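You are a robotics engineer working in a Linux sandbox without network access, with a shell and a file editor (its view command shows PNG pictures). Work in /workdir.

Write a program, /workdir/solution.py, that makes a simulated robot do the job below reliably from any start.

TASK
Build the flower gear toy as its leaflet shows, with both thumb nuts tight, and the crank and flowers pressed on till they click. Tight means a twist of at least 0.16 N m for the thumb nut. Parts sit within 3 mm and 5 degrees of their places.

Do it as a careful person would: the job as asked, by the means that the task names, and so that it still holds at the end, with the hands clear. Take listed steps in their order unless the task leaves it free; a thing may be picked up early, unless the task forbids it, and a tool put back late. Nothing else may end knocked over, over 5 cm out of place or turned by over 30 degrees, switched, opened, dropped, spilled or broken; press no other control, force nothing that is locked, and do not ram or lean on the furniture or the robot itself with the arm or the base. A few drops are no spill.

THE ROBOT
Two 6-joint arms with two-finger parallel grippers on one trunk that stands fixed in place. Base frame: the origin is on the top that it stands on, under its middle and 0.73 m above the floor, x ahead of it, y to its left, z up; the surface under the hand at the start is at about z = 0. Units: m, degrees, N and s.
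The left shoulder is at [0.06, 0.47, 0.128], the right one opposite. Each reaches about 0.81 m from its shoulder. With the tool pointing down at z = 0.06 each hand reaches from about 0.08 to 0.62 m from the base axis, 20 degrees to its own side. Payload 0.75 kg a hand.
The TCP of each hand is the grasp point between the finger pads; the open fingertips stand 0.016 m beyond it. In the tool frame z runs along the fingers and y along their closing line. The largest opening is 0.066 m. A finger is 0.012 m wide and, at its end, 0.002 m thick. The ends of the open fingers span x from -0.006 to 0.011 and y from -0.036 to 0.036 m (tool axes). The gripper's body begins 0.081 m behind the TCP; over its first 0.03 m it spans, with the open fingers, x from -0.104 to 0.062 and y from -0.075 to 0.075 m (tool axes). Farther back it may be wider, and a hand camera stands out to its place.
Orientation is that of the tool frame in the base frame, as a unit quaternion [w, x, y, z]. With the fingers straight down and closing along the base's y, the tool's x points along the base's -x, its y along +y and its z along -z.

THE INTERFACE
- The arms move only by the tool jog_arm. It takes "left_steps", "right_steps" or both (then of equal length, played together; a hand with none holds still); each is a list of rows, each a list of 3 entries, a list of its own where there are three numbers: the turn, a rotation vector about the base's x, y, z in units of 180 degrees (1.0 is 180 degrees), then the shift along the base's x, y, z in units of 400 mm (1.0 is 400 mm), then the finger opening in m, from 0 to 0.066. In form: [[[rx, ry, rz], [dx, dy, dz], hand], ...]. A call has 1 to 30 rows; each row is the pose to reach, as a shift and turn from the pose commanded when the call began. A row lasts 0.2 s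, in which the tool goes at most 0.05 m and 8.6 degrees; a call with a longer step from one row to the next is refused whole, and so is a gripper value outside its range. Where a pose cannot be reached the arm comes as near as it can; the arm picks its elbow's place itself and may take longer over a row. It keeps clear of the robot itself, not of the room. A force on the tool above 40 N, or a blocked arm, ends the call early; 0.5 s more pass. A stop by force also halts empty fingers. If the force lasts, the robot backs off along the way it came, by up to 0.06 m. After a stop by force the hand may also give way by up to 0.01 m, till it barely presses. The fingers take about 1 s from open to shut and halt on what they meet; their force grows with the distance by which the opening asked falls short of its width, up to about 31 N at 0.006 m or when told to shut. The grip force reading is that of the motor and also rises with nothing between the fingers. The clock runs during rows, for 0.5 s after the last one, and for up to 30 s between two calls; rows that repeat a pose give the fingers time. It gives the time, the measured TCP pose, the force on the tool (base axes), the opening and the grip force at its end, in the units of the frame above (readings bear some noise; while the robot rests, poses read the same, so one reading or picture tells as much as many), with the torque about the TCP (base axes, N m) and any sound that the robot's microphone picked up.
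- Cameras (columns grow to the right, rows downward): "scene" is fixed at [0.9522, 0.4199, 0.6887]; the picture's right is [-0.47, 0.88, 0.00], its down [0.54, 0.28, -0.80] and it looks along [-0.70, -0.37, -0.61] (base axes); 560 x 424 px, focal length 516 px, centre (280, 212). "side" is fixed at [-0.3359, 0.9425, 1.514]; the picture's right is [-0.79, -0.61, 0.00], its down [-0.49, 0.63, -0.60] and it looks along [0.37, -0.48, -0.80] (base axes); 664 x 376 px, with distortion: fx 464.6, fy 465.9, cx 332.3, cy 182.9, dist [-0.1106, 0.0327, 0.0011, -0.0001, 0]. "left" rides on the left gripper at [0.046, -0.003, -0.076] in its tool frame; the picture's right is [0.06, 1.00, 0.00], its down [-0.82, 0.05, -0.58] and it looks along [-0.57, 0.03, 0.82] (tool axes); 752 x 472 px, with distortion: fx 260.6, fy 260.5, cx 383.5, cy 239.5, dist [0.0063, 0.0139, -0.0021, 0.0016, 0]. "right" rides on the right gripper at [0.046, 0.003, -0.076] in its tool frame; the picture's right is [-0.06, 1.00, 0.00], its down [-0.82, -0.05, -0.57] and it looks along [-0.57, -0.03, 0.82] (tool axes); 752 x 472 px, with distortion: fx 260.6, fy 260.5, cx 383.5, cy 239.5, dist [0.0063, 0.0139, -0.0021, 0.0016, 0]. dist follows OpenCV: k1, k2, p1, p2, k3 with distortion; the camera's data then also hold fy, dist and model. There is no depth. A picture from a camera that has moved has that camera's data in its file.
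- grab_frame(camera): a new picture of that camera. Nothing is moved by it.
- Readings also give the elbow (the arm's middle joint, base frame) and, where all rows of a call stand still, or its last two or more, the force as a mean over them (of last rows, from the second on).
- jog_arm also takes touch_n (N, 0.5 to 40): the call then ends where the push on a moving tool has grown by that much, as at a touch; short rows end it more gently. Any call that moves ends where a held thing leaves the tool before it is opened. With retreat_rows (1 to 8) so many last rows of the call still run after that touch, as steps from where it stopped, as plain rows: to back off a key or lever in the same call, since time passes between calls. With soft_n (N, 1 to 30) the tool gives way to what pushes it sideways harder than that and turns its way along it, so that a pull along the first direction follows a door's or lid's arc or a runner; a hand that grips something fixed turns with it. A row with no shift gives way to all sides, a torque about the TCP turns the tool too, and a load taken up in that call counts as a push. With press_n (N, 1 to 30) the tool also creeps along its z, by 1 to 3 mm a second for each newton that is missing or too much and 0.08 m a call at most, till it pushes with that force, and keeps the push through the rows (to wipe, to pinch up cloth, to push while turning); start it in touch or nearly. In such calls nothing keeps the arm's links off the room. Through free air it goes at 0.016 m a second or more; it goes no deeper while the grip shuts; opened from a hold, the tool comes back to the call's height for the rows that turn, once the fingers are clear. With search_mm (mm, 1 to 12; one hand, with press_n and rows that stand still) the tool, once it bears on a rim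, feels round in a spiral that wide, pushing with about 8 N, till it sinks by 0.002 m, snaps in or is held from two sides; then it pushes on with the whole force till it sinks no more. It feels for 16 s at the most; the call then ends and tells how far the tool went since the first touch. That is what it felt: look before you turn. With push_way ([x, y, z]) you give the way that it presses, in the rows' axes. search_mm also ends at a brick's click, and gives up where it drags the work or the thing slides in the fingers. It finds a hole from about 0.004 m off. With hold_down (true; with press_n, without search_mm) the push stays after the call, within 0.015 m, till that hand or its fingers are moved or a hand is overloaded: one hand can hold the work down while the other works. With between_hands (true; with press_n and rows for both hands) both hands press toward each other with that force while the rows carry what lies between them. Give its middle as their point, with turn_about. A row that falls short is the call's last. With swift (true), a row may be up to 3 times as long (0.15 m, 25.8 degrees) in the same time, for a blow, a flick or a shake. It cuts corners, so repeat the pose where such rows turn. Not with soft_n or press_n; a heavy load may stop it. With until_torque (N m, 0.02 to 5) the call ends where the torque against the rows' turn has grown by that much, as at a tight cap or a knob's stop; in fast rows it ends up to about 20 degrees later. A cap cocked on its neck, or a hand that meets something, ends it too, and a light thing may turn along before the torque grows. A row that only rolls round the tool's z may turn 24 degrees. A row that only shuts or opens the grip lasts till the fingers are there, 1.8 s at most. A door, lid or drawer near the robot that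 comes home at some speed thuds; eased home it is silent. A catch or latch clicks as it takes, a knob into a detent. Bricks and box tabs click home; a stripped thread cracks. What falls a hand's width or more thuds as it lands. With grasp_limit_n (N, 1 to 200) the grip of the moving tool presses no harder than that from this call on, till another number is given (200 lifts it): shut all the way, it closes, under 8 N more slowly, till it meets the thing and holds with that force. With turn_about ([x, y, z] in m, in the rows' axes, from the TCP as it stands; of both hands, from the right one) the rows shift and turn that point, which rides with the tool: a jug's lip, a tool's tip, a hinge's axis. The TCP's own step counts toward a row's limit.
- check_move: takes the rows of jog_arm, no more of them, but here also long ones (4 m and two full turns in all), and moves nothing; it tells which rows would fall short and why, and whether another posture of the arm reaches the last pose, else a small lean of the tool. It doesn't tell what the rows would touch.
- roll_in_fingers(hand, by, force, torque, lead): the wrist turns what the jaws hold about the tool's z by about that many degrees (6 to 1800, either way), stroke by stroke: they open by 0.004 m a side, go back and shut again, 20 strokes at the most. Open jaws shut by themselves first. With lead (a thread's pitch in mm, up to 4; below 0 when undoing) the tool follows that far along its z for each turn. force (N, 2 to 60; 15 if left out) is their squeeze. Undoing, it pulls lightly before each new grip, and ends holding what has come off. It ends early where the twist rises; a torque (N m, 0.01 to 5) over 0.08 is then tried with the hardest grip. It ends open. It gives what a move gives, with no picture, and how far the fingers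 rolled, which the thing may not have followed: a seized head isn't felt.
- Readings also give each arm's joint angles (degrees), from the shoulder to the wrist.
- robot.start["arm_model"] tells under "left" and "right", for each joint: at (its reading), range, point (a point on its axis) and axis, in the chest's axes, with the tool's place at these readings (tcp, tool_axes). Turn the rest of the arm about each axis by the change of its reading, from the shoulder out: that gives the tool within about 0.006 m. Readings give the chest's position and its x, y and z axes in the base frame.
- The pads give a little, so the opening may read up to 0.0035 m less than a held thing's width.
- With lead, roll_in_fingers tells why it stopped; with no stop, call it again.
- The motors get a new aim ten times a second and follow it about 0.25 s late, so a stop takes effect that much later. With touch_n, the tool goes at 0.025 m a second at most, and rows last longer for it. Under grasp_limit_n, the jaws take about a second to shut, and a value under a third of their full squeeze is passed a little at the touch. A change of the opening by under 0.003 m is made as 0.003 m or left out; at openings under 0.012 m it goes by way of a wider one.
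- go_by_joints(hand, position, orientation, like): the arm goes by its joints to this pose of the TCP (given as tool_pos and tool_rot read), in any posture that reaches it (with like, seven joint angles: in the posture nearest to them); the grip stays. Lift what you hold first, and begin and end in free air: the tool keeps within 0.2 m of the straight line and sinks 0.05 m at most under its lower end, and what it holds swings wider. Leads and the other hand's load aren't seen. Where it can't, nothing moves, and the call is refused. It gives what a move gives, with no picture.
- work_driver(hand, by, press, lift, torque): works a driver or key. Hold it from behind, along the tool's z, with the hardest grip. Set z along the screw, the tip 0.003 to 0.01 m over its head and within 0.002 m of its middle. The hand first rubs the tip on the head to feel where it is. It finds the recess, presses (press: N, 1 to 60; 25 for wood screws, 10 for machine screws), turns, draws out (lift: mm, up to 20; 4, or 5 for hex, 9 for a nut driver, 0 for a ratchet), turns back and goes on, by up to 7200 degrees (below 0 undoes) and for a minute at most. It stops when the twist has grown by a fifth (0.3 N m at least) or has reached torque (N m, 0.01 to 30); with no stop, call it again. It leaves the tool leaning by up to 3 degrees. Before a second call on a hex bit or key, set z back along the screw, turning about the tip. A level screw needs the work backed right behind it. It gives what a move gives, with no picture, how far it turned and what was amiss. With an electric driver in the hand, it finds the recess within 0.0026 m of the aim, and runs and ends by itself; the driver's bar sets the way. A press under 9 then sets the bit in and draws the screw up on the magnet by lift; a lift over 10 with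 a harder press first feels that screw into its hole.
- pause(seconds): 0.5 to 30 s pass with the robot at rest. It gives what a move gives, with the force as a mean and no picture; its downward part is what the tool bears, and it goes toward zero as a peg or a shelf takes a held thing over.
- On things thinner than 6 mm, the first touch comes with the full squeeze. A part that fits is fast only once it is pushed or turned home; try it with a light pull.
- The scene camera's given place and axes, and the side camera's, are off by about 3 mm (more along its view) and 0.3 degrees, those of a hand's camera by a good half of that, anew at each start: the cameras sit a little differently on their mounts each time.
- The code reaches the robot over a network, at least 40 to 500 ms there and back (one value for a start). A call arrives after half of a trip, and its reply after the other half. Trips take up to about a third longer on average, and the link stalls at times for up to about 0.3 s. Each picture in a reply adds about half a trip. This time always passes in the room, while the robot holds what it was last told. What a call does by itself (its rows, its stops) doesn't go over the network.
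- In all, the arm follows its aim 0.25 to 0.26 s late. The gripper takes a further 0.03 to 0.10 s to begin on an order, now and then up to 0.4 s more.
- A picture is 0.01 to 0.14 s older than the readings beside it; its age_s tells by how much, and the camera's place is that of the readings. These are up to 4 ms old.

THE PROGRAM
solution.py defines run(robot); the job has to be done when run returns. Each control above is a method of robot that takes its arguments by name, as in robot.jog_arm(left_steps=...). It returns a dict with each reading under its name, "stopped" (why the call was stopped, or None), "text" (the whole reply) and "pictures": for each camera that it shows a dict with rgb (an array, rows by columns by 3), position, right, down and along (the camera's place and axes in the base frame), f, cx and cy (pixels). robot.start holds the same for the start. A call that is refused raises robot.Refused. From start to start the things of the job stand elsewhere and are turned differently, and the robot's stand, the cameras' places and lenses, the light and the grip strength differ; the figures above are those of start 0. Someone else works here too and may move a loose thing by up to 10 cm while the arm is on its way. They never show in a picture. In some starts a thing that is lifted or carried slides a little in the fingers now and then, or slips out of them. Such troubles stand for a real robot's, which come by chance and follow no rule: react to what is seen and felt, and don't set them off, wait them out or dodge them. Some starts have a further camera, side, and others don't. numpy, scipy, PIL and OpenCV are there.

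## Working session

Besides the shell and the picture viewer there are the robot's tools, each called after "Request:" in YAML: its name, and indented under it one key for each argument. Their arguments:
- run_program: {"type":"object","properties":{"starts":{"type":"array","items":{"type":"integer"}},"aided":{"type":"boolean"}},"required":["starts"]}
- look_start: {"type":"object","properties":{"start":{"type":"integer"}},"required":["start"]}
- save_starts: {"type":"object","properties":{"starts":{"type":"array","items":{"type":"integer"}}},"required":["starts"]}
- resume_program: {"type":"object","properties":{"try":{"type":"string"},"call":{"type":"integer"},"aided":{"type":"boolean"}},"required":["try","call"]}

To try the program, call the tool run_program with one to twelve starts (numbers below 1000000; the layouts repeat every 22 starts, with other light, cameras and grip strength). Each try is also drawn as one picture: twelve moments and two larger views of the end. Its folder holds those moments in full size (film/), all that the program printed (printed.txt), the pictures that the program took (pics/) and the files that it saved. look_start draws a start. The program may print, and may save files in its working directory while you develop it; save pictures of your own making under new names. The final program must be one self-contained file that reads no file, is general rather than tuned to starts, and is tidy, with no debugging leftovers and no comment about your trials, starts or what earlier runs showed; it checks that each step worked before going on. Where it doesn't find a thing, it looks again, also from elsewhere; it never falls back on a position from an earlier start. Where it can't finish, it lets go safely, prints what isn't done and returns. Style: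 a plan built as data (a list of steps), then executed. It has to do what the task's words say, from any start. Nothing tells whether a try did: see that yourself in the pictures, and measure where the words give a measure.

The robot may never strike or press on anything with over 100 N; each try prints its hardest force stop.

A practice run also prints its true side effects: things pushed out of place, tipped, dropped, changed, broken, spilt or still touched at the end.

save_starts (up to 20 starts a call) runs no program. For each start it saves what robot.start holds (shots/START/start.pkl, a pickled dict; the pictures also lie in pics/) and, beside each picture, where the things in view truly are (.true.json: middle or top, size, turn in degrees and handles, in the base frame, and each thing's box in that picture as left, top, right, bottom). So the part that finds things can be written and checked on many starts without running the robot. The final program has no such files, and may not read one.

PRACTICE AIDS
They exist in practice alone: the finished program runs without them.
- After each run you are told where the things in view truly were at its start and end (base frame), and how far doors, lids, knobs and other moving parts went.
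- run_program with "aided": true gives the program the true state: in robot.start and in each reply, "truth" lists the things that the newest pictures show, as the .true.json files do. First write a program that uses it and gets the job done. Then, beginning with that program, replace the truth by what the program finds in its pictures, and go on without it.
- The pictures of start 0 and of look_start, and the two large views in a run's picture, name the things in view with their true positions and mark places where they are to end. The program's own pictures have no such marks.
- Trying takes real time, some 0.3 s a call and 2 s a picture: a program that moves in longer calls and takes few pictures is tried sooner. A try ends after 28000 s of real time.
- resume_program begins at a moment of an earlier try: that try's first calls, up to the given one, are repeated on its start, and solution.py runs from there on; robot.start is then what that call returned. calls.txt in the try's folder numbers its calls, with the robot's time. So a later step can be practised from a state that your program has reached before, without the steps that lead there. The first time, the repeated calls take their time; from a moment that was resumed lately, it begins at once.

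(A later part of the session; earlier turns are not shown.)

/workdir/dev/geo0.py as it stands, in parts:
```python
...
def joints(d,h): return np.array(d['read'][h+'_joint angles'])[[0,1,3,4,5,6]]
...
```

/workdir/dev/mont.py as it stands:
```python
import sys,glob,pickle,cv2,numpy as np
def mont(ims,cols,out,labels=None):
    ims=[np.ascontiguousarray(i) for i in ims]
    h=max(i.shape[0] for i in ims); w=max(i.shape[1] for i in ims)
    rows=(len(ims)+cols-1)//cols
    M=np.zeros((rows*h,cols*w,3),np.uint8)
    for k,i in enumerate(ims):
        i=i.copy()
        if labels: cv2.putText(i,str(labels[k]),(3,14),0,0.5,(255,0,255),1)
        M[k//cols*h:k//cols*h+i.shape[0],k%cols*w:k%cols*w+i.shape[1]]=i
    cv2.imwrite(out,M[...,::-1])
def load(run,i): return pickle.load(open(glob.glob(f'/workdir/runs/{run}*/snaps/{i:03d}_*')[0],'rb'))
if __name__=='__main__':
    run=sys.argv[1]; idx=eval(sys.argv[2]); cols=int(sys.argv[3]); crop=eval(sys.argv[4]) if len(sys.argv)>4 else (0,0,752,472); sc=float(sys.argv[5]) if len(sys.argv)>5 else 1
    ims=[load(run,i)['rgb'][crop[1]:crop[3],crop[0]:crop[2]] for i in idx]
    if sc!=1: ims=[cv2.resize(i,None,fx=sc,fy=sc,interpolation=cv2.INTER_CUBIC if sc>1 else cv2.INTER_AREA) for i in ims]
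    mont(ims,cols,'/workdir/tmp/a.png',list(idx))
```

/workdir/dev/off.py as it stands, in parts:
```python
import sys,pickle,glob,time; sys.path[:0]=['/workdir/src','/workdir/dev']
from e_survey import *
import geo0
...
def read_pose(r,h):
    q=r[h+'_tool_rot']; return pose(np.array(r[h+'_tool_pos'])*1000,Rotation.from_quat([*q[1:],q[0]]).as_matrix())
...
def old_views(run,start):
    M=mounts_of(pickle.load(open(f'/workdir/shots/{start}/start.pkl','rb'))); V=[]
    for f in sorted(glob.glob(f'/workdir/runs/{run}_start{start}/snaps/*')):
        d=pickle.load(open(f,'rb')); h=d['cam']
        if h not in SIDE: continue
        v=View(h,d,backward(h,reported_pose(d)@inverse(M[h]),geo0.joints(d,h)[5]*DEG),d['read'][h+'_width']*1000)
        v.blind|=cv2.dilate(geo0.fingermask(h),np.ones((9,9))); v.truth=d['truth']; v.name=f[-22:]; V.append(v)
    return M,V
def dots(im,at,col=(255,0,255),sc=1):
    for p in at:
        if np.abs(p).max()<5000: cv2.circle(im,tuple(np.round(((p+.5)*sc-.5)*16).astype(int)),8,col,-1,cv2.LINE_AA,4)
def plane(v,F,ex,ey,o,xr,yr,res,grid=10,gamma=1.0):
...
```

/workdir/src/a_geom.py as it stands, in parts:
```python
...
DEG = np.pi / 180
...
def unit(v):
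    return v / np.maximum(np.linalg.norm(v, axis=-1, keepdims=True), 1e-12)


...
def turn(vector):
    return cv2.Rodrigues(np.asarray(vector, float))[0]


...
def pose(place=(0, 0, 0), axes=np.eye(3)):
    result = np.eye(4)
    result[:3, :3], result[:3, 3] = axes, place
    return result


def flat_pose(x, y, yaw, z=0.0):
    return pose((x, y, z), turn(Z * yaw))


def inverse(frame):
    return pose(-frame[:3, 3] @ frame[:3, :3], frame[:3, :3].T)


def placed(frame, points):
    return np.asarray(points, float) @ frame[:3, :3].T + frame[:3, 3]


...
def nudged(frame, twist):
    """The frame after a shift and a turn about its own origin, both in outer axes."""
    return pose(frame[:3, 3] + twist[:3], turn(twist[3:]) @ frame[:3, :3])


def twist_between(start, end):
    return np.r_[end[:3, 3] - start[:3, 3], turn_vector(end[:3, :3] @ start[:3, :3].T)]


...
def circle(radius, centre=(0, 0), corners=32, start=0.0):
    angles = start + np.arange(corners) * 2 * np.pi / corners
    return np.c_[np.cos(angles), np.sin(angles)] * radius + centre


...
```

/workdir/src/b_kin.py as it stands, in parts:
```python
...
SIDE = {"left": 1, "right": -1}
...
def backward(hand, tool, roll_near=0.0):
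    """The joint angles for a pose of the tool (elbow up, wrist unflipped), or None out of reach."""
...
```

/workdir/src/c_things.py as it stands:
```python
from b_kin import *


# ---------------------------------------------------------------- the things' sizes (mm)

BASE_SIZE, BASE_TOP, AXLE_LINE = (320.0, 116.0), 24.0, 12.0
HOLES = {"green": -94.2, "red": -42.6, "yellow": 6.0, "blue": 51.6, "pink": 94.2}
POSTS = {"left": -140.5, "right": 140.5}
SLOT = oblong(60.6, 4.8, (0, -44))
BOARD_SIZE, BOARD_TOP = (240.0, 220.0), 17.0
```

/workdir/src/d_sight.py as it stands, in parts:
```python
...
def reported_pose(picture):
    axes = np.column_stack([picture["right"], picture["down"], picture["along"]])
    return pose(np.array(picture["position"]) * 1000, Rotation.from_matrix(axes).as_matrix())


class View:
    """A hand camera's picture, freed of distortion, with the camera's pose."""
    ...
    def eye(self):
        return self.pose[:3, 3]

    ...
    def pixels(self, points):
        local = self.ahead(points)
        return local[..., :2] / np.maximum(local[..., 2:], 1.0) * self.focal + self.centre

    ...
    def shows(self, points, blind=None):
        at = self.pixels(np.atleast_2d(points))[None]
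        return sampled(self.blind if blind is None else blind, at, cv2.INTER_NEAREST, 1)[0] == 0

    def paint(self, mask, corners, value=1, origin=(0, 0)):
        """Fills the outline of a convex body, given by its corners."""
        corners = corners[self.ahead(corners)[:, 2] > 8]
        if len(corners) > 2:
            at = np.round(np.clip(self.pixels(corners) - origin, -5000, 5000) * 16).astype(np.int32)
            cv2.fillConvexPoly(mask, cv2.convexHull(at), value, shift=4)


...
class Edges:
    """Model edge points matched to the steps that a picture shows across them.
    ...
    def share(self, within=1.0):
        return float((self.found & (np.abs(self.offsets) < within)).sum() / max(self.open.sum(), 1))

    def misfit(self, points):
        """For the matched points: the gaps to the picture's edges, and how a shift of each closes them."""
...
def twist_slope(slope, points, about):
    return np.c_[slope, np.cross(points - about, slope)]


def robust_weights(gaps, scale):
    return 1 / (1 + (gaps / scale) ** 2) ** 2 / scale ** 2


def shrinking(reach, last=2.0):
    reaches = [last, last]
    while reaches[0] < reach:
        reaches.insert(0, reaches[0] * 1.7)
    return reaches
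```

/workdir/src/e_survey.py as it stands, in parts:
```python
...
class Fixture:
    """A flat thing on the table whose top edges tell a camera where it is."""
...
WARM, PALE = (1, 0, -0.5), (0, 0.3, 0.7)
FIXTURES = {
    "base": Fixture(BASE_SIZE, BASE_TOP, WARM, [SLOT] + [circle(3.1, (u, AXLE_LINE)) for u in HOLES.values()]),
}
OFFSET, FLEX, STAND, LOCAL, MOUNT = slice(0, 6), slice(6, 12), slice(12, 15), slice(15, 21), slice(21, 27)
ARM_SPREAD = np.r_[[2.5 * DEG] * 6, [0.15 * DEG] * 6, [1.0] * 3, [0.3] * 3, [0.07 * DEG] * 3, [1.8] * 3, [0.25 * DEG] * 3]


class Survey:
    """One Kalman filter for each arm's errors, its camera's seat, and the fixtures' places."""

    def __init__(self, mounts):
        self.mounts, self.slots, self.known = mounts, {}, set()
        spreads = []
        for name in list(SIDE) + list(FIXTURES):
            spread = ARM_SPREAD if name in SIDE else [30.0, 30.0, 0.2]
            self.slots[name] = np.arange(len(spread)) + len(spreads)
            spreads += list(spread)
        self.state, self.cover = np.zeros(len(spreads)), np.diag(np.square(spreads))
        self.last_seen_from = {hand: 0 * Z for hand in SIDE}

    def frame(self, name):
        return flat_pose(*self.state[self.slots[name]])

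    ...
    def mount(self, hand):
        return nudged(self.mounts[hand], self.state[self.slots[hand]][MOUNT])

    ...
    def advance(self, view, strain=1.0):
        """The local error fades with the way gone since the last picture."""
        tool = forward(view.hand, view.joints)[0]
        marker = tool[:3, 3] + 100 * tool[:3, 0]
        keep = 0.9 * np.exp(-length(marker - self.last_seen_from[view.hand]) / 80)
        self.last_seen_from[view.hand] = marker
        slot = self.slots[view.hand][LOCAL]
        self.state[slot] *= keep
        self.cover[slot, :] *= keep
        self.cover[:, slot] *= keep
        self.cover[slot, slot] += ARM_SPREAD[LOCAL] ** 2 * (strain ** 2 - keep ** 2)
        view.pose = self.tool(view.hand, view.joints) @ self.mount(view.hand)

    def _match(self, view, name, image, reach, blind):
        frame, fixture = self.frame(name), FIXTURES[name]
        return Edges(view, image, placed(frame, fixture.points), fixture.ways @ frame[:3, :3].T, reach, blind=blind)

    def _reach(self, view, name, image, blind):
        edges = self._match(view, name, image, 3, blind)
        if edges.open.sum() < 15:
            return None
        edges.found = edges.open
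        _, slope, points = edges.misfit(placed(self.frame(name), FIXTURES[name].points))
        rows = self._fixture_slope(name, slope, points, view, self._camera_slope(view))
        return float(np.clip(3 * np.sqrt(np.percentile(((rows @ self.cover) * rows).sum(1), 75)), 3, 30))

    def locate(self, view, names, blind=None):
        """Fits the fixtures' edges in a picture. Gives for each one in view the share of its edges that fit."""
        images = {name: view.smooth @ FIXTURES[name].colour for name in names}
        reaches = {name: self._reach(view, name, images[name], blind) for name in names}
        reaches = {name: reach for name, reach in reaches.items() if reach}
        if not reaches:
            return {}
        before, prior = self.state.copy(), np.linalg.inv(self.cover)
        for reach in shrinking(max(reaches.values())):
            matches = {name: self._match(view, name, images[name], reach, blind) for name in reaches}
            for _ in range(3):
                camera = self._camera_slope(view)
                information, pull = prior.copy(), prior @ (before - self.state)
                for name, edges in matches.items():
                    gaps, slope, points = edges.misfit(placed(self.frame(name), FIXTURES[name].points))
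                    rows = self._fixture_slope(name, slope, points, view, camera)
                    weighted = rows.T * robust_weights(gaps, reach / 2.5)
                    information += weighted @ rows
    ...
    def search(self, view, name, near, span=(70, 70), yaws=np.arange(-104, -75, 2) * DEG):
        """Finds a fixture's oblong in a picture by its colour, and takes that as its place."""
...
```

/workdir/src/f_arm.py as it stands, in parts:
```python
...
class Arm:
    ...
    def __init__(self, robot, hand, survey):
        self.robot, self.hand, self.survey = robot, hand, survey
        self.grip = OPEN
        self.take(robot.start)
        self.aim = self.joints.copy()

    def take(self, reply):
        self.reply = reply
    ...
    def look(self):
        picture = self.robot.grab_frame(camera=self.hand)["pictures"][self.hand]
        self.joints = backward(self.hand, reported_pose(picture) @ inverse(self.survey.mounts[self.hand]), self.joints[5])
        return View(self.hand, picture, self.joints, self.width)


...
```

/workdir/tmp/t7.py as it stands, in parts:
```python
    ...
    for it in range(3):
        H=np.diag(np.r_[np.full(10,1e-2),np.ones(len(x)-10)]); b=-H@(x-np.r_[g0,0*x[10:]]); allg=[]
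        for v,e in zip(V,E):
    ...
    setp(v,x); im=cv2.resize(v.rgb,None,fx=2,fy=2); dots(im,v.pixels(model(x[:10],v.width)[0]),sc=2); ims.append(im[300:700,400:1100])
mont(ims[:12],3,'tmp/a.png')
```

```bash
cd /workdir; cat > tmp/t8.py <<'E'
import sys; sys.path[:0]=['dev']
from off import *
from f_arm import *
np.set_printoptions(precision=2)
for st in (1,2):
    M,V=old_views('006',st); S=Survey(M)
    D=[pickle.load(open(f,'rb')) for f in sorted(glob.glob(f'runs/006_start{st}/snaps/*'))]
    R=[]
    for i,(v,d) in enumerate(zip(V,D)):
        if i>110: break
        S.advance(v,1 if i<36 else 10)
        if 'base' not in S.known: S.search(v,'base',(285,0))
        S.locate(v,['base'])
        if i>38:
            T=v.pose@inverse(S.mount('left'))
            R.append(np.r_[twist_between(reported_pose(d)@inverse(M['left']),T),twist_between(read_pose(d['read'],'left'),T),twist_between(reported_pose(d)@inverse(M['left']),read_pose(d['read'],'left')),T[:3,3]])
    R=np.array(R)*np.r_[[1,1,1,57,57,57]*3,1,1,1]
    print('true-cam',R[:,:6].std(0),'true-jog',R[:,6:12].std(0),'jog-cam',R[:,12:18].std(0))
    R-=R.mean(0)
    if st==1: print(R[:30][:,[0,1,2,6,7,8,12,13,14,18,19,20]])
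E
python3 tmp/t8.py
```

```text
true-cam [0.11 0.12 0.11 0.01 0.02 0.02] true-jog [0.15 0.09 0.09 0.06 0.04 0.05] jog-cam [0.18 0.16 0.15 0.06 0.04 0.05]
[[-0.12 -0.11 -0.11  0.05  0.01  0.14 -0.17 -0.13 -0.25  1.47  1.03 -3.46]
 [-0.1  -0.1  -0.05  0.05  0.    0.1  -0.15 -0.1  -0.15  2.68  1.31 -2.69]
 [ 0.13  0.11  0.18  0.32 -0.02 -0.02 -0.19  0.13  0.19  4.05  1.59 -2.11]
 [ 0.09 -0.14 -0.09 -0.03 -0.06 -0.05  0.11 -0.09 -0.04  4.5   0.66 -0.85]
 [ 0.1  -0.18 -0.05 -0.01 -0.13  0.01  0.11 -0.05 -0.06  4.71  0.58 -0.59]
 [ 0.12 -0.08 -0.06  0.01 -0.05 -0.09  0.11 -0.04  0.03  4.74  0.56 -0.48]
 [ 0.1  -0.15 -0.02  0.02 -0.08 -0.04  0.07 -0.07  0.02  4.75  0.53 -0.34]
 [-0.02 -0.06 -0.07  0.13 -0.17  0.12 -0.15  0.12 -0.19  4.75  0.44 -0.17]
 [ 0.09 -0.04 -0.07  0.04 -0.15  0.02  0.05  0.11 -0.09  3.96  0.06 -0.07]
 [ 0.28 -0.13 -0.03  0.06 -0.04  0.06  0.22 -0.1  -0.09  2.18 -0.83 -0.04]
 [ 0.09  0.15  0.06  0.01 -0.07  0.04  0.08  0.23  0.02  1.63 -0.86 -0.16]
 [-0.01 -0.02 -0.03 -0.15  0.13 -0.1   0.14 -0.15  0.07 -0.03 -1.36 -0.4 ]
 [-0.05 -0.07  0.05 -0.06  0.19 -0.03  0.01 -0.26  0.08 -0.83 -0.4  -1.63]
 [ 0.03 -0.01  0.03 -0.02 -0.18 -0.13  0.05  0.18  0.16 -1.69 -0.17 -2.13]
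 [ 0.07  0.08 -0.06 -0.15 -0.12  0.03  0.21  0.2  -0.09 -2.72 -0.61 -2.07]
 [-0.14  0.03 -0.08 -0.01 -0.02  0.14 -0.13  0.05 -0.22 -3.79 -0.11 -2.96]
 [-0.15  0.03 -0.04 -0.12 -0.02  0.09 -0.03  0.06 -0.13 -3.89 -0.01 -2.91]
 [-0.09  0.04 -0.09 -0.06  0.07  0.14 -0.03 -0.03 -0.24 -3.93  0.08 -2.85]
 [-0.13  0.05 -0.11 -0.04  0.    0.04 -0.09  0.05 -0.16 -3.91  0.11 -2.75]
 [-0.2   0.03  0.01  0.22 -0.11 -0.11 -0.42  0.13  0.12 -2.85  0.61 -2.51]
 [-0.18 -0.04 -0.03  0.26 -0.09 -0.12 -0.44  0.05  0.09 -2.81  0.52 -2.32]
 [ 0.06  0.15 -0.16  0.03 -0.02 -0.01  0.04  0.18 -0.15 -1.15  1.29 -2.11]
 [ 0.03  0.16 -0.14  0.01 -0.05 -0.06  0.02  0.21 -0.09 -1.07  1.16 -1.86]
 [ 0.2  -0.18 -0.09  0.11  0.13  0.1   0.1  -0.32 -0.19 -0.27  1.55 -1.69]
 [ 0.15 -0.23 -0.12  0.08  0.2   0.06  0.07 -0.43 -0.18 -0.2   1.41 -1.64]
 [ 0.14  0.17  0.07 -0.14 -0.11  0.12  0.28  0.29 -0.04 -0.62  2.8  -3.18]
 [-0.02  0.1  -0.22  0.15  0.06  0.08 -0.17  0.04 -0.29 -0.82  3.77 -4.12]
 [ 0.11 -0.14 -0.13  0.17  0.1   0.07 -0.06 -0.24 -0.2  -1.    4.71 -3.93]
 [ 0.08 -0.06 -0.21  0.16  0.09  0.07 -0.08 -0.15 -0.28 -1.02  4.7  -4.02]
 [ 0.11 -0.04 -0.24  0.09  0.07  0.06  0.02 -0.11 -0.3  -0.78  4.78 -3.84]]
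true-cam [0.15 0.12 0.1  0.01 0.03 0.02] true-jog [0.12 0.13 0.1  0.04 0.06 0.03] jog-cam [0.18 0.16 0.15 0.04 0.05 0.03]
```

```bash
cd /workdir; sed -i 's/np.full(10,1e-2)/np.r_[30,300,3,300,[1]*6]/; s/^g0=.*/g0=np.array([8.0,0.8,19.0,16.5, -1.85,0,-14.6,3.55, 0.,15.2])/; s/ims\[:12\],3/ims[2:10],3/' tmp/t7.py; python3 tmp/t7.py
```

```text
left [ 46.23  -2.88 -77.04] [-28.05 -26.4   83.62] [0.38 0.4  0.24 0.06 0.08 0.06]
right [ 46.52   2.6  -77.03] [-26.81 -28.51  90.25] [0.43 0.39 0.24 0.05 0.08 0.06]
14 [  8.27   0.8   16.83  16.49  -1.99   0.13 -14.86   3.72  -0.02  15.23] 0.6456501451149634 0.16259398496240599
9 [  8.44   0.81  15.41  16.49  -1.86   0.01 -14.64   3.58   0.01  15.25] 0.22010155297683032 0.674342105263158
6 [  8.42   0.82  15.33  16.5   -1.78  -0.02 -14.54   3.54   0.01  15.19] 0.13353549485863886 0.916666666666667
4 [  8.4    0.83  15.3   16.51  -1.71  -0.04 -14.47   3.53   0.01  15.11] 0.11272567527842933 0.9409461152882205
3 [  8.38   0.84  15.28  16.52  -1.67  -0.05 -14.43   3.52   0.01  15.01] 0.10488356503689086 0.9479949874686717
2 [  8.35   0.85  15.25  16.53  -1.59  -0.06 -14.35   3.51   0.01  14.86] 0.09781856045532111 0.9542606516290726
2 [  8.35   0.85  15.25  16.53  -1.59  -0.06 -14.35   3.51   0.01  14.86] 0.09844116475794218 0.9580200501253133
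[ 0.01  0.36 -0.46 -0.04 -0.01  0.01] [1.61 1.01 2.   0.07 0.06 0.08]
[((1, 'left'), array([ 0.87,  0.15, -1.27, -0.05, -0.05,  0.06])), ((1, 'right'), array([ 0.41,  1.03, -1.09,  0.09,  0.  , -0.08])), ((2, 'left'), array([ 1.29,  0.13, -2.28, -0.  , -0.01, -0.1 ])), ((2, 'right'), array([-0.66,  0.11,  1.01, -0.07,  0.05,  0.01])), ((5, 'left'), array([-0.28, -0.22, -2.06, -0.01,  0.  ,  0.  ])), ((5, 'right'), array([ 0.88,  0.89, -0.94,  0.  ,  0.  , -0.03])), ((16, 'left'), array([-3.04,  1.23,  4.8 , -0.02,  0.  , -0.01])), ((16, 'right'), array([-2.72,  1.57,  1.05,  0.07, -0.15,  0.05]))]
[0.14 0.06 0.13 0.06 0.18 0.05 0.18 0.04 0.02 0.17 0.15 0.21 0.15 0.71 0.72 0.48 0.15 0.21 0.16 0.69 0.73 0.5 ]
```

View /workdir/tmp/a.png

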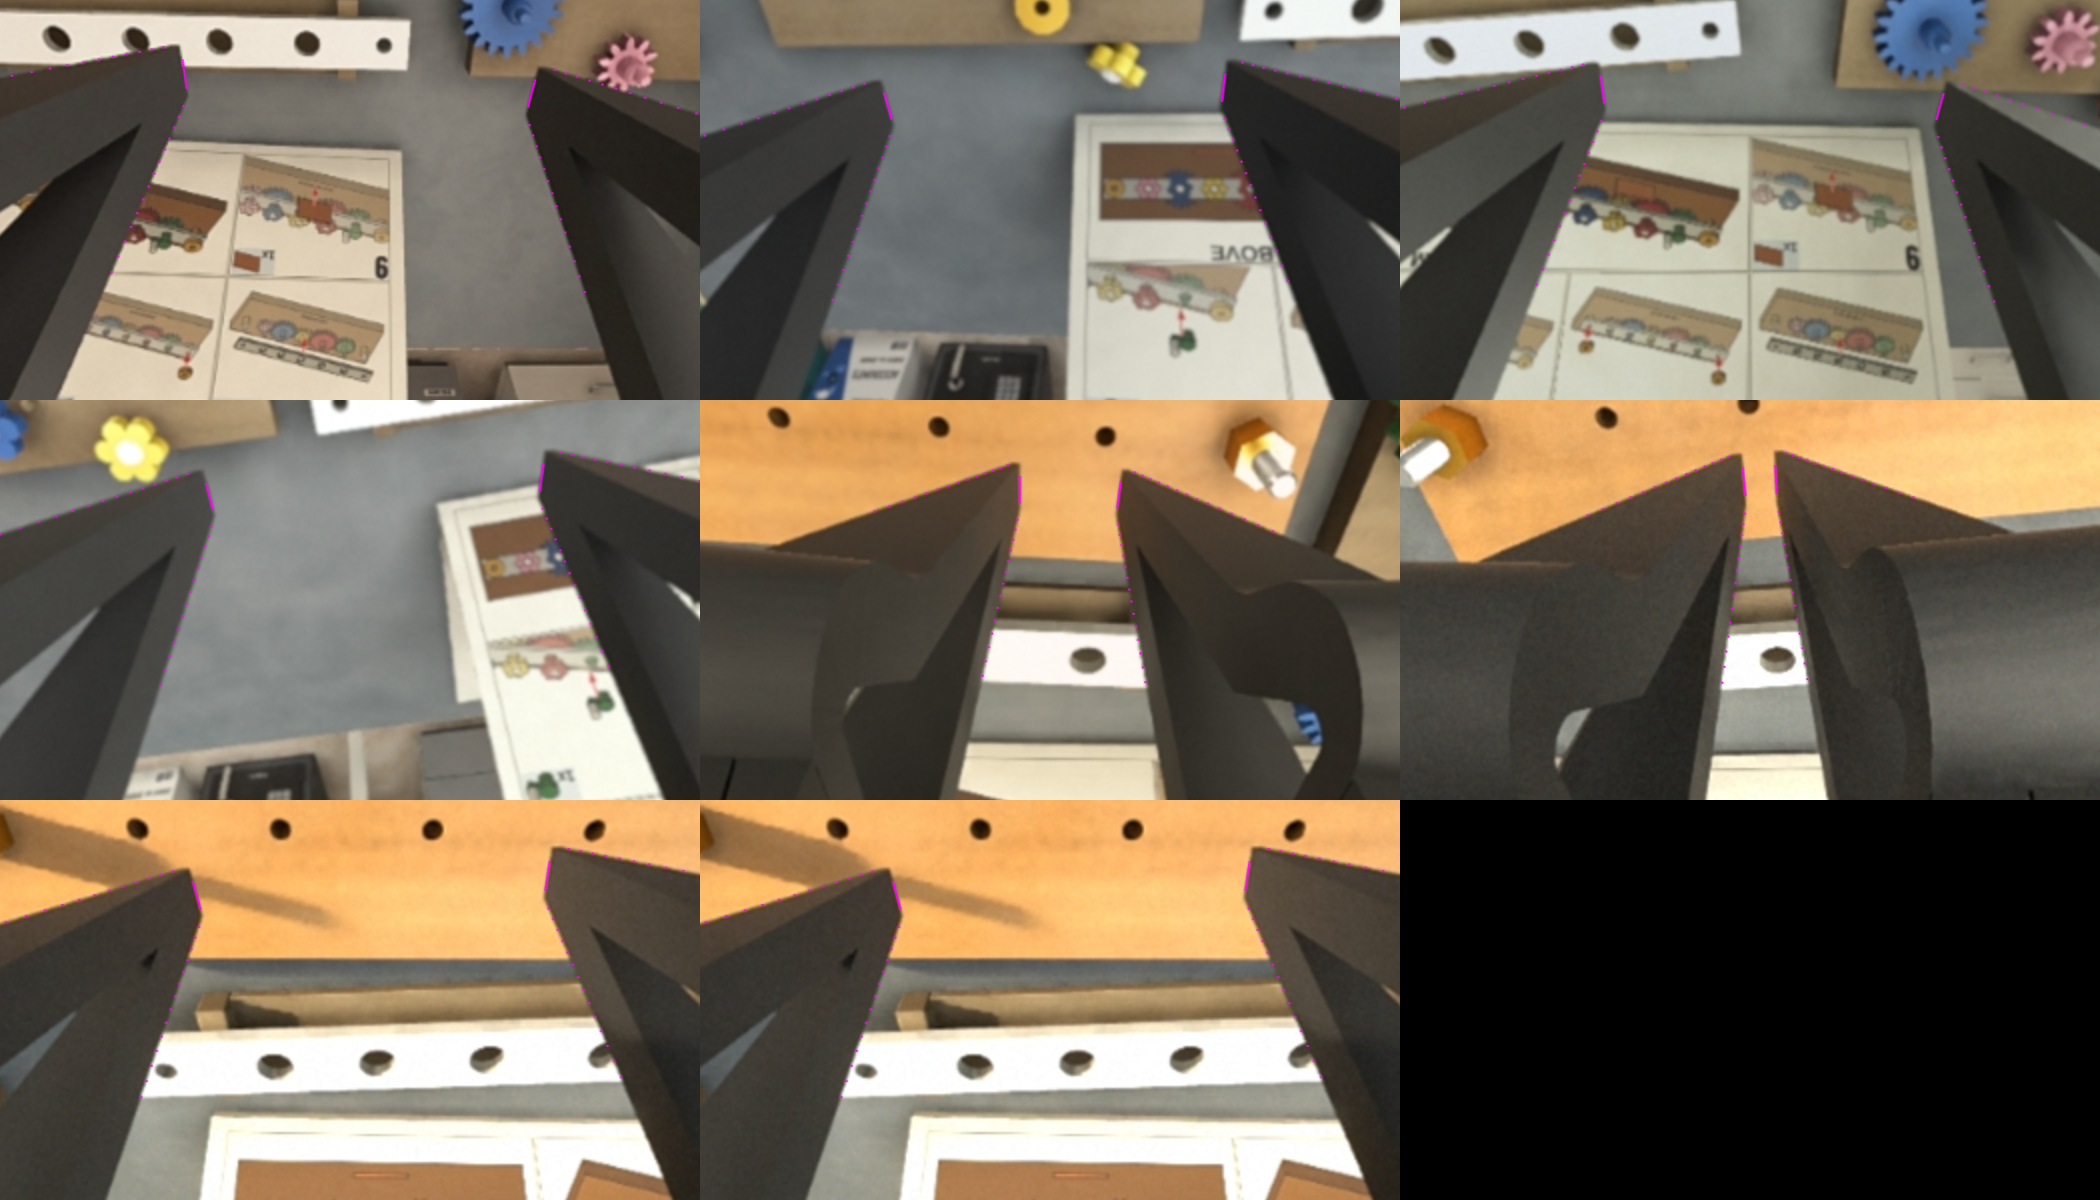

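```bash
cd /workdir; python3 - <<'E'
s=open('src/b_kin.py').read()
s+='''

# Sections of a finger in the tool's axes: z, x from and to, y from and to (beyond half the opening).
FINGER = np.array([[15.0, -1.6, 8.4, 0.0, 0.9], [-30.0, -18.0, 18.0, 4.5, 21.0], [-50.0, -25.5, 31.0, 6.0, 27.0],
                   [-72.0, -25.5, 31.0, 6.0, 27.0]])
FINGER_EDGES = np.array([[[8.35, 0.85, 15.0], [15.25, 16.53, -20.0]], [[-14.35, 3.51, -20.0], [-1.59, -0.06, 15.0]],
                         [[-0.5, 0.0, 14.9], [6.5, 0.0, 14.9]]])
CAMERA_SEAT = {"left": pose((46.2, -2.5, -77.3), turn(np.array([-28.05, -26.4, 83.62]) * DEG)),
               "right": pose((46.5, 3.0, -77.3), turn(np.array([-26.81, -28.51, 90.25]) * DEG))}


def on_fingers(points, width):
    """Points of one finger, for both fingers at this opening."""
    return [(points + Y * width / 2) * [1, side, 1] for side in (1, -1)]


def finger_hulls(width):
    rings = [np.array([[x, y, z] for x in (x0, x1) for y in (y0, y1)]) for z, x0, x1, y0, y1 in FINGER]
    return [hull for low, high in zip(rings, rings[1:]) for hull in on_fingers(np.r_[low, high], width)]


def finger_edges(width):
    shares = np.linspace(0.05, 0.95, 14)[:, None]
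    points = np.concatenate([start + shares * (end - start) for start, end in FINGER_EDGES])
    ways = np.repeat(unit(FINGER_EDGES[:, 1] - FINGER_EDGES[:, 0]), len(shares), 0)
    return np.concatenate(on_fingers(points, width)), np.r_[ways, ways * [-1, 1, -1]]
'''
open('src/b_kin.py','w').write(s)
s=open('src/e_survey.py').read()
s=s.replace('''    def __init__(self, mounts):
        self.mounts, self.slots, self.known = mounts, {}, set()''','''    def __init__(self):
        self.slots, self.known = {}, set()''')
s=s.replace("self.mounts[hand]","CAMERA_SEAT[hand]")
s=s.replace("[1.0] * 3, [0.3] * 3, [0.07 * DEG] * 3, [1.8] * 3, [0.25 * DEG] * 3]","[1.5] * 3, [0.3] * 3, [0.07 * DEG] * 3, [2.0] * 3, [0.2 * DEG] * 3]")
s=s.replace('''        view.pose = self.tool(view.hand, view.joints) @ self.mount(view.hand)

    def _match''','''        view.pose = self.tool(view.hand, view.joints) @ self.mount(view.hand)

    def hide_fingers(self, view):
        fingers, tool = np.zeros_like(view.blind), view.pose @ inverse(self.mount(view.hand))
        for hull in finger_hulls(view.width):
            view.paint(fingers, placed(tool, hull))
        fingers[int(0.8 * len(fingers)):] = 1
        view.blind |= cv2.dilate(fingers, np.ones((5, 5)))

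    def seat_camera(self, view):
        """Fits the fingers' edges, which tells how the camera sits on the hand. Gives the share that fits."""
        points, ways = finger_edges(view.width)
        image, slot = -16 * np.sqrt(np.maximum(view.smooth.max(2), 1)), self.slots[view.hand][MOUNT]
        before, prior = self.state.copy(), np.linalg.inv(self.cover)
        for reach in shrinking(25):
            view.pose = self.mount(view.hand)
            edges = Edges(view, image, points, ways, reach)
            for _ in range(3):
                gaps, slope, at = edges.misfit(points)
                rows = np.zeros((len(gaps), len(before)))
                rows[:, slot] = -twist_slope(slope, at, view.eye)
                weighted = rows.T * robust_weights(gaps, reach / 2.5)
                information = prior + weighted @ rows
                self.state += np.linalg.solve(information, weighted @ gaps + prior @ (before - self.state))
                view.pose = self.mount(view.hand)
        if edges.share() > 0.6:
            self.cover = np.linalg.inv(information)
        else:
            self.state = before
        return edges.share()

    def _match''')
open('src/e_survey.py','w').write(s)
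s=open('src/f_arm.py').read()
s=s.replace('''        self.aim = self.joints.copy()
''','''        self.aim = self.joints.copy()
        self.seats = []
''')
s=s.replace('''        self.joints = backward(self.hand, reported_pose(picture) @ inverse(self.survey.mounts[self.hand]), self.joints[5])
''','''        camera, seat = reported_pose(picture), CAMERA_SEAT[self.hand]
        self.seats.append(twist_between(seat, inverse(read_pose(self.reply, self.hand)) @ camera))
        self.joints = backward(self.hand, camera @ inverse(nudged(seat, np.mean(self.seats, 0))), self.joints[5])
''')
open('src/f_arm.py','w').write(s)
s=open('dev/off.py').read()
s=s.replace("from e_survey import *","from f_arm import *")
s+='''
def load_views(run):
    V=[]; D=[pickle.load(open(f,'rb')) for f in sorted(glob.glob(f'/workdir/runs/{run}/snaps/*'))]
    seat={h:nudged(CAMERA_SEAT[h],np.mean([twist_between(CAMERA_SEAT[h],inverse(read_pose(d['read'],h))@reported_pose(d)) for d in D if d['cam']==h] or [np.zeros(6)],0)) for h in SIDE}
    for i,d in enumerate(D):
        h=d['cam']
        v=View(h,d,backward(h,reported_pose(d)@inverse(seat[h]),geo0.joints(d,h)[5]*DEG),d['read'][h+'_width']*1000)
        v.truth=d['truth']; v.tag=d.get('tag',''); v.i=i; v.blind0=v.blind.copy(); V.append(v)
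    return V,seat
'''
open('dev/off.py','w').write(s)
E
cat > tmp/t9.py <<'E'
import sys; sys.path[:0]=['dev']
from off import *
ims=[]
for run in ('009_start16','009_start23'):
    V,seat=load_views(run); S=Survey(); print([twist_between(CAMERA_SEAT[h],seat[h])*[1,1,1,57,57,57] for h in SIDE])
    for v in V:
        if v.tag in('fing66','fing20'): print(v.tag,S.seat_camera(v),S.state[S.slots[v.hand]][MOUNT])
    for v in V:
        S.advance(v); S.hide_fingers(v)
        if 'base' not in S.known: S.search(v,'base',(285,0))
        sh=S.locate(v,['base'])
    print(S.state[-3:])
    for v in V: v.pose=S.tool(v.hand,v.joints)@S.mount(v.hand)
    if run[-2:]=='16':
        ims.append(plane(V[7],np.eye(4),Y,X,[0,0,17],(130,460),(170,460),0.5,10)); ims.append(plane(V[6],np.eye(4),Y,X,[0,0,17],(130,460),(170,460),0.5,10))
        v=V[28]; im=v.rgb.copy(); im[v.blind>0]//=2; im[cv2.morphologyEx(v.blind,cv2.MORPH_GRADIENT,np.ones((2,2)))>0]=255; ims.append(im)
        v=V[26]; im=v.rgb.copy(); im[cv2.morphologyEx(v.blind,cv2.MORPH_GRADIENT,np.ones((2,2)))>0]=255; ims.append(im)
        ims.append(plane(V[9],flat_pose(396,-6,-89*DEG),X,Y,[0,0,21],(-170,-10),(-40,40),0.22,5)); ims.append(plane(V[40],flat_pose(396,-6,-89*DEG),X,Y,[0,0,21],(10,170),(-40,40),0.22,5))
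mont(ims,2,'tmp/a.png')
E
python3 tmp/t9.py
```

```text
[array([-0.02,  0.06,  0.46,  0.  ,  0.03,  0.02]), array([-0.42, -0.59,  0.47, -0.01,  0.02, -0.01])]
fing66 0.03571428571428571 [0. 0. 0. 0. 0. 0.]
fing20 0.011904761904761904 [0. 0. 0. 0. 0. 0.]
fing66 0.011904761904761904 [0. 0. 0. 0. 0. 0.]
fing20 0.03571428571428571 [0. 0. 0. 0. 0. 0.]
[277.33 -12.08  -1.53]
[array([-0.33, -0.32,  0.26,  0.03,  0.01, -0.01]), array([ 0.19, -0.75,  0.27,  0.03,  0.02, -0.07])]
fing66 0.07142857142857142 [0. 0. 0. 0. 0. 0.]
fing20 0.05952380952380952 [0. 0. 0. 0. 0. 0.]
fing66 0.047619047619047616 [0. 0. 0. 0. 0. 0.]
fing20 0.011904761904761904 [0. 0. 0. 0. 0. 0.]
[284.68 -35.63  -1.63]
```

View /workdir/tmp/a.png

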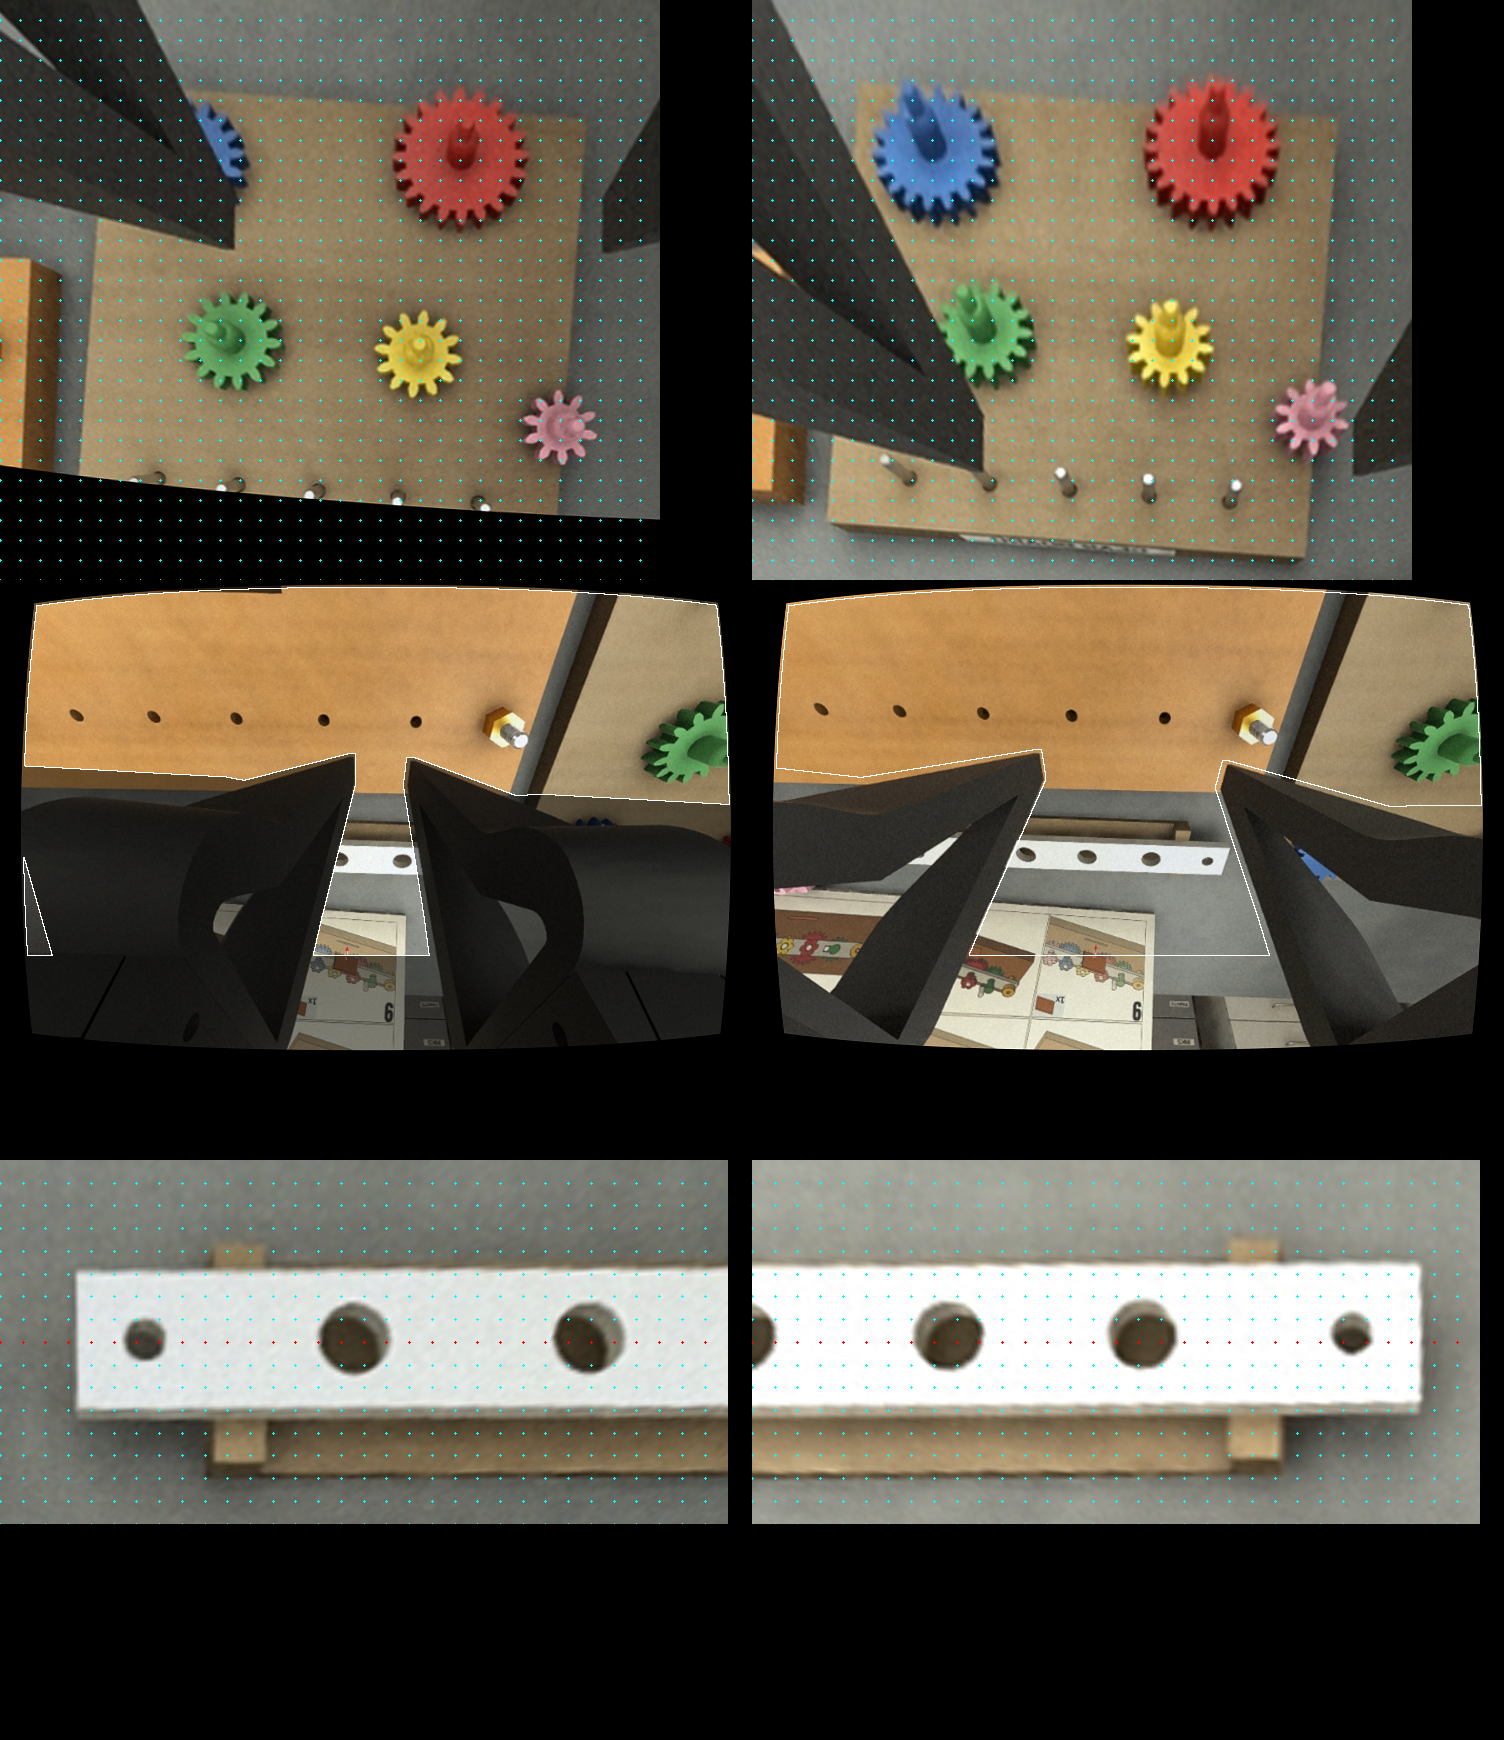

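```bash
cd /workdir; sed -i 's/np.r_\[ways, ways \* \[-1, 1, -1\]\]/np.r_[-ways, ways * [1, -1, 1]]/; s/-25.5, 31.0, 6.0, 27.0/-25.5, 29.5, 6.0, 27.0/g' src/b_kin.py
sed -i 's/^POSTS = .*/POSTS = {"left": -140.0, "right": 140.0}/' src/c_things.py
cat >> src/c_things.py <<'E'
STRIP_SIZE, STRIP_THICK, REST_TOP = (310.0, 30.0), 7.0, 14.0
STRIP_HOLES = [circle(7.75, (u, 0)) for u in HOLES.values()] + [circle(4.5, (u, 0)) for u in POSTS.values()]
E
python3 - <<'E'
s=open('/workdir/src/e_survey.py').read()
s=s.replace('''for u in HOLES.values()]),
''','''for u in HOLES.values()]),
    "gear board": Fixture(BOARD_SIZE, BOARD_TOP, WARM),
    "flower board": Fixture(BOARD_SIZE, BOARD_TOP, WARM),
    "strip": Fixture(STRIP_SIZE, REST_TOP + STRIP_THICK, PALE, STRIP_HOLES),
''')
open('/workdir/src/e_survey.py','w').write(s)
E
cat >> dev/off.py <<'E'
def calibrate(run,verbose=False):
    V,seat=load_views(run); S=Survey()
    for v in V:
        if v.tag in('fing66','fing20'): S.seat_camera(v)
    for v in V:
        S.advance(v); S.hide_fingers(v)
        if 'base' not in S.known: S.search(v,'base',(285,0))
        sh=S.locate(v,sorted(S.known))
        for name,near in (('strip',(397,0)),('gear board',(310,300)),('flower board',(310,-345))):
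            if name not in S.known and v.tag=='over' and v.shows(placed(flat_pose(*near,-90*DEG),FIXTURES[name].points)).mean()>(0.7 if name!='strip' else 0.4) and abs(v.eye[1]-near[1])<150:
                S.search(v,name,near); sh=S.locate(v,sorted(S.known))
                if verbose: print(v.i,'found',name,S.state[S.slots[name]]*[1,1,57.3])
        v.shares=sh
        if verbose and (min(sh.values(),default=0)<0.7 or getattr(v,'surprise',0)>15): print(v.i,v.tag,{k:round(x,2) for k,x in sh.items()},round(getattr(v,'surprise',-1),1))
    return V,S
E
cat > tmp/t9.py <<'E'
import sys; sys.path[:0]=['dev']
from off import *
for run in ('009_start16','009_start23','009_start12','009_start18'):
    V,S=calibrate(run,True); print(run)
    for h in SIDE: e=S.state[S.slots[h]]; print(h,e[OFFSET]/DEG,e[FLEX]/DEG,e[STAND],e[MOUNT]*[1,1,1,57,57,57])
    print(S.state[-12:].reshape(4,3)*[1,1,57.3])
E
python3 tmp/t9.py
```

```text
0 found strip [401.65  -7.47 -88.04]
6 found gear board [302.05 295.03 -85.3 ]
29 fing6 {'base': 1.0, 'gear board': 1.0, 'strip': 0.62} 1.3
30 fing0 {'base': 1.0, 'gear board': 1.0, 'strip': 0.67} 4.6
32 over {'base': 0.99, 'gear board': 0.69, 'strip': 1.0} 3.0
37 found flower board [ 309.28 -342.34  -90.28]
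009_start16
left [-0.94 -0.08 -0.07  3.31 -0.8  -0.41] [ 0.   -0.   -0.06 -0.06 -0.08 -0.  ] [-0.07  1.36 -0.58] [-3.03  1.14  5.16  0.12 -0.01  0.07]
right [-0.48 -0.2   0.14  0.71 -0.11 -3.29] [ 0.   -0.01 -0.07  0.02 -0.    0.  ] [ 0.15 -1.29 -0.87] [-2.86  1.16  1.42  0.07 -0.05  0.05]
[[ 277.54  -12.34  -87.53]
 [ 300.03  294.61  -85.83]
 [ 310.14 -342.17  -90.24]
 [ 397.81   -8.21  -88.82]]
0 found strip [396.84 -11.48 -90.52]
0 over {'base': 0.99, 'strip': 0.69} 0.1
4 found gear board [311.85 284.88 -90.33]
9 over {'base': 1.0, 'gear board': 0.58, 'strip': 0.98} 3.0
12 green-hub-gear {'base': 1.0, 'gear board': 0.63, 'strip': 0.91} 2.1
14 red-hub-gear {'gear board': 0.68} 2.0
15 red-hub-gear {'gear board': 0.68, 'strip': 1.0} 3.4
16 red-hub-gear {'gear board': 0.62} 0.6
17 yellow-hub-gear {'gear board': 0.63} 0.3
18 yellow-hub-gear {'base': 1.0, 'gear board': 0.66} 1.6
19 yellow-hub-gear {'gear board': 0.68} 1.0
21 blue-hub-gear {'gear board': 0.65, 'strip': 1.0} 1.5
22 blue-hub-gear {'gear board': 0.66, 'strip': 1.0} 1.9
24 pink-hub-gear {'gear board': 0.69} 0.4
26 fing66 {'base': 1.0, 'gear board': 0.52, 'strip': 0.9} 1.0
27 fing40 {'base': 1.0, 'gear board': 0.46, 'strip': 0.84} 2.7
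28 fing20 {'base': 1.0, 'gear board': 0.66, 'strip': 0.79} 1.5
29 fing6 {'base': 1.0, 'gear board': 0.62, 'strip': 0.95} 2.1
30 fing0 {'base': 1.0, 'gear board': 0.62} 1.9
31 over {'base': 0.99, 'gear board': 0.56, 'strip': 0.74} 1.4
32 over {'base': 0.99, 'gear board': 0.42, 'strip': 0.86} 0.4
34 over {'base': 0.99, 'gear board': 0.49, 'strip': 0.83} 6.7
35 found flower board [ 319.75 -366.15  -89.4 ]
39 over {'base': 0.85, 'flower board': 0.88, 'strip': 0.58} 3.2
41 over {'base': 0.69, 'flower board': 0.85, 'strip': 0.46} 1.4
43 green-crank {'flower board': 0.21} 1.4
45 red-flower {'base': 0.44, 'flower board': 0.73} 1.5
48 yellow-flower {'flower board': 0.86, 'strip': 0.68} 1.3
51 blue-flower {'flower board': 0.85, 'strip': 0.58} 0.1
55 pink-flower {'flower board': 0.85, 'strip': 0.54} 0.5
56 pink-flower {'base': 0.55, 'flower board': 0.85} 1.0
57 thumb-nut {'base': 0.96, 'gear board': 0.6, 'strip': 0.83} 1.8
64 fing0 {'base': 0.97, 'flower board': 0.7, 'strip': 0.78} 2.1
009_start23
left [-0.26 -0.08 -0.13  1.38 -0.49  0.45] [ 0.   -0.01 -0.05  0.02 -0.02 -0.  ] [-0.06  1.06 -1.02] [-0.38 -0.96 -0.11 -0.07  0.08  0.11]
right [-0.3   0.19 -0.04  0.66 -0.11 -2.03] [ 0.    0.01  0.05 -0.06 -0.    0.  ] [ 0.09 -1.03  0.02] [-1.86 -1.    1.98 -0.06 -0.13 -0.1 ]
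[[ 285.13  -35.73  -93.55]
 [ 311.7   288.56  -90.12]
 [ 317.71 -367.19  -89.52]
 [ 395.85  -11.77  -90.65]]
0 found strip [390.65 -22.82 -89.74]
4 found gear board [304.83 274.32 -91.89]
12 green-hub-gear {'base': 1.0, 'gear board': 0.69, 'strip': 1.0} 1.1
35 found flower board [ 318.24 -339.09  -89.62]
41 over {'base': 1.0, 'flower board': 1.0} 15.4
009_start12
left [ 0.14  0.17 -0.19 -1.44 -0.47 -0.44] [ 0.   -0.01 -0.02 -0.   -0.02 -0.  ] [ 0.19 -1.27 -0.39] [ 2.48 -0.81 -3.49 -0.17 -0.17  0.07]
right [ 0.54  0.34  0.23 -0.95 -2.67 -0.18] [ 0.    0.02  0.07 -0.1   0.11 -0.  ] [-0.29  1.23 -0.11] [-2.12 -1.59  0.79  0.08 -0.15  0.02]
[[ 285.24  -24.44  -89.75]
 [ 309.93  281.3   -90.21]
 [ 316.5  -339.45  -89.72]
 [ 396.35  -21.49  -89.43]]
0 found strip [402.23 -40.72 -83.98]
4 found gear board [312.39 290.85 -90.13]
35 found flower board [ 306.87 -355.05  -90.28]
36 over {'base': 0.98, 'flower board': 0.91, 'gear board': 1.0, 'strip': 1.0} 16.9
38 over {'base': 0.99, 'flower board': 0.9} 18.0
39 over {'base': 1.0, 'flower board': 0.88, 'strip': 0.98} 23.5
41 over {'base': 1.0, 'flower board': 1.0} 16.7
009_start18
left [ 0.78  0.08 -0.04 -2.61 -0.87 -0.09] [ 0.   -0.   -0.04 -0.04 -0.03 -0.  ] [-0.1   0.66 -0.54] [ 1.84 -1.54 -0.02 -0.24 -0.05  0.12]
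right [-0.74 -0.54 -0.07  3.01 -1.15 -4.53] [ 0.   -0.02 -0.11 -0.01 -0.04  0.  ] [ 0.01 -0.68 -1.82] [-1.21 -0.93 -0.32  0.09  0.12 -0.02]
[[ 278.69   -8.91  -91.51]
 [ 313.28  292.54  -89.97]
 [ 309.05 -354.51  -90.2 ]
 [ 404.22  -38.91  -83.93]]
```

```bash
cd /workdir; cat >> dev/off.py <<'E'
def show_fix(S,v,names=None):
    im=v.rgb.copy()
    for n in names or S.known:
        e=S._match(v,n,v.smooth@FIXTURES[n].colour if FIXTURES[n].colour is not None else v.smooth,2,None); at=v.pixels(placed(S.frame(n),FIXTURES[n].points)); ok=e.found&(np.abs(e.offsets)<1)
        dots(im,at[ok],(0,255,0)); dots(im,at[e.open&~ok],(255,0,255))
    return im
E
cat > tmp/t9.py <<'E'
import sys; sys.path[:0]=['dev']
from off import *
V,S=calibrate('009_start23')
mont([show_fix(S,V[i])[:300] for i in (9,16,27,41,43,45,51,56)],2,'tmp/a.png')
E
python3 tmp/t9.py
```

```text
(no output)
```

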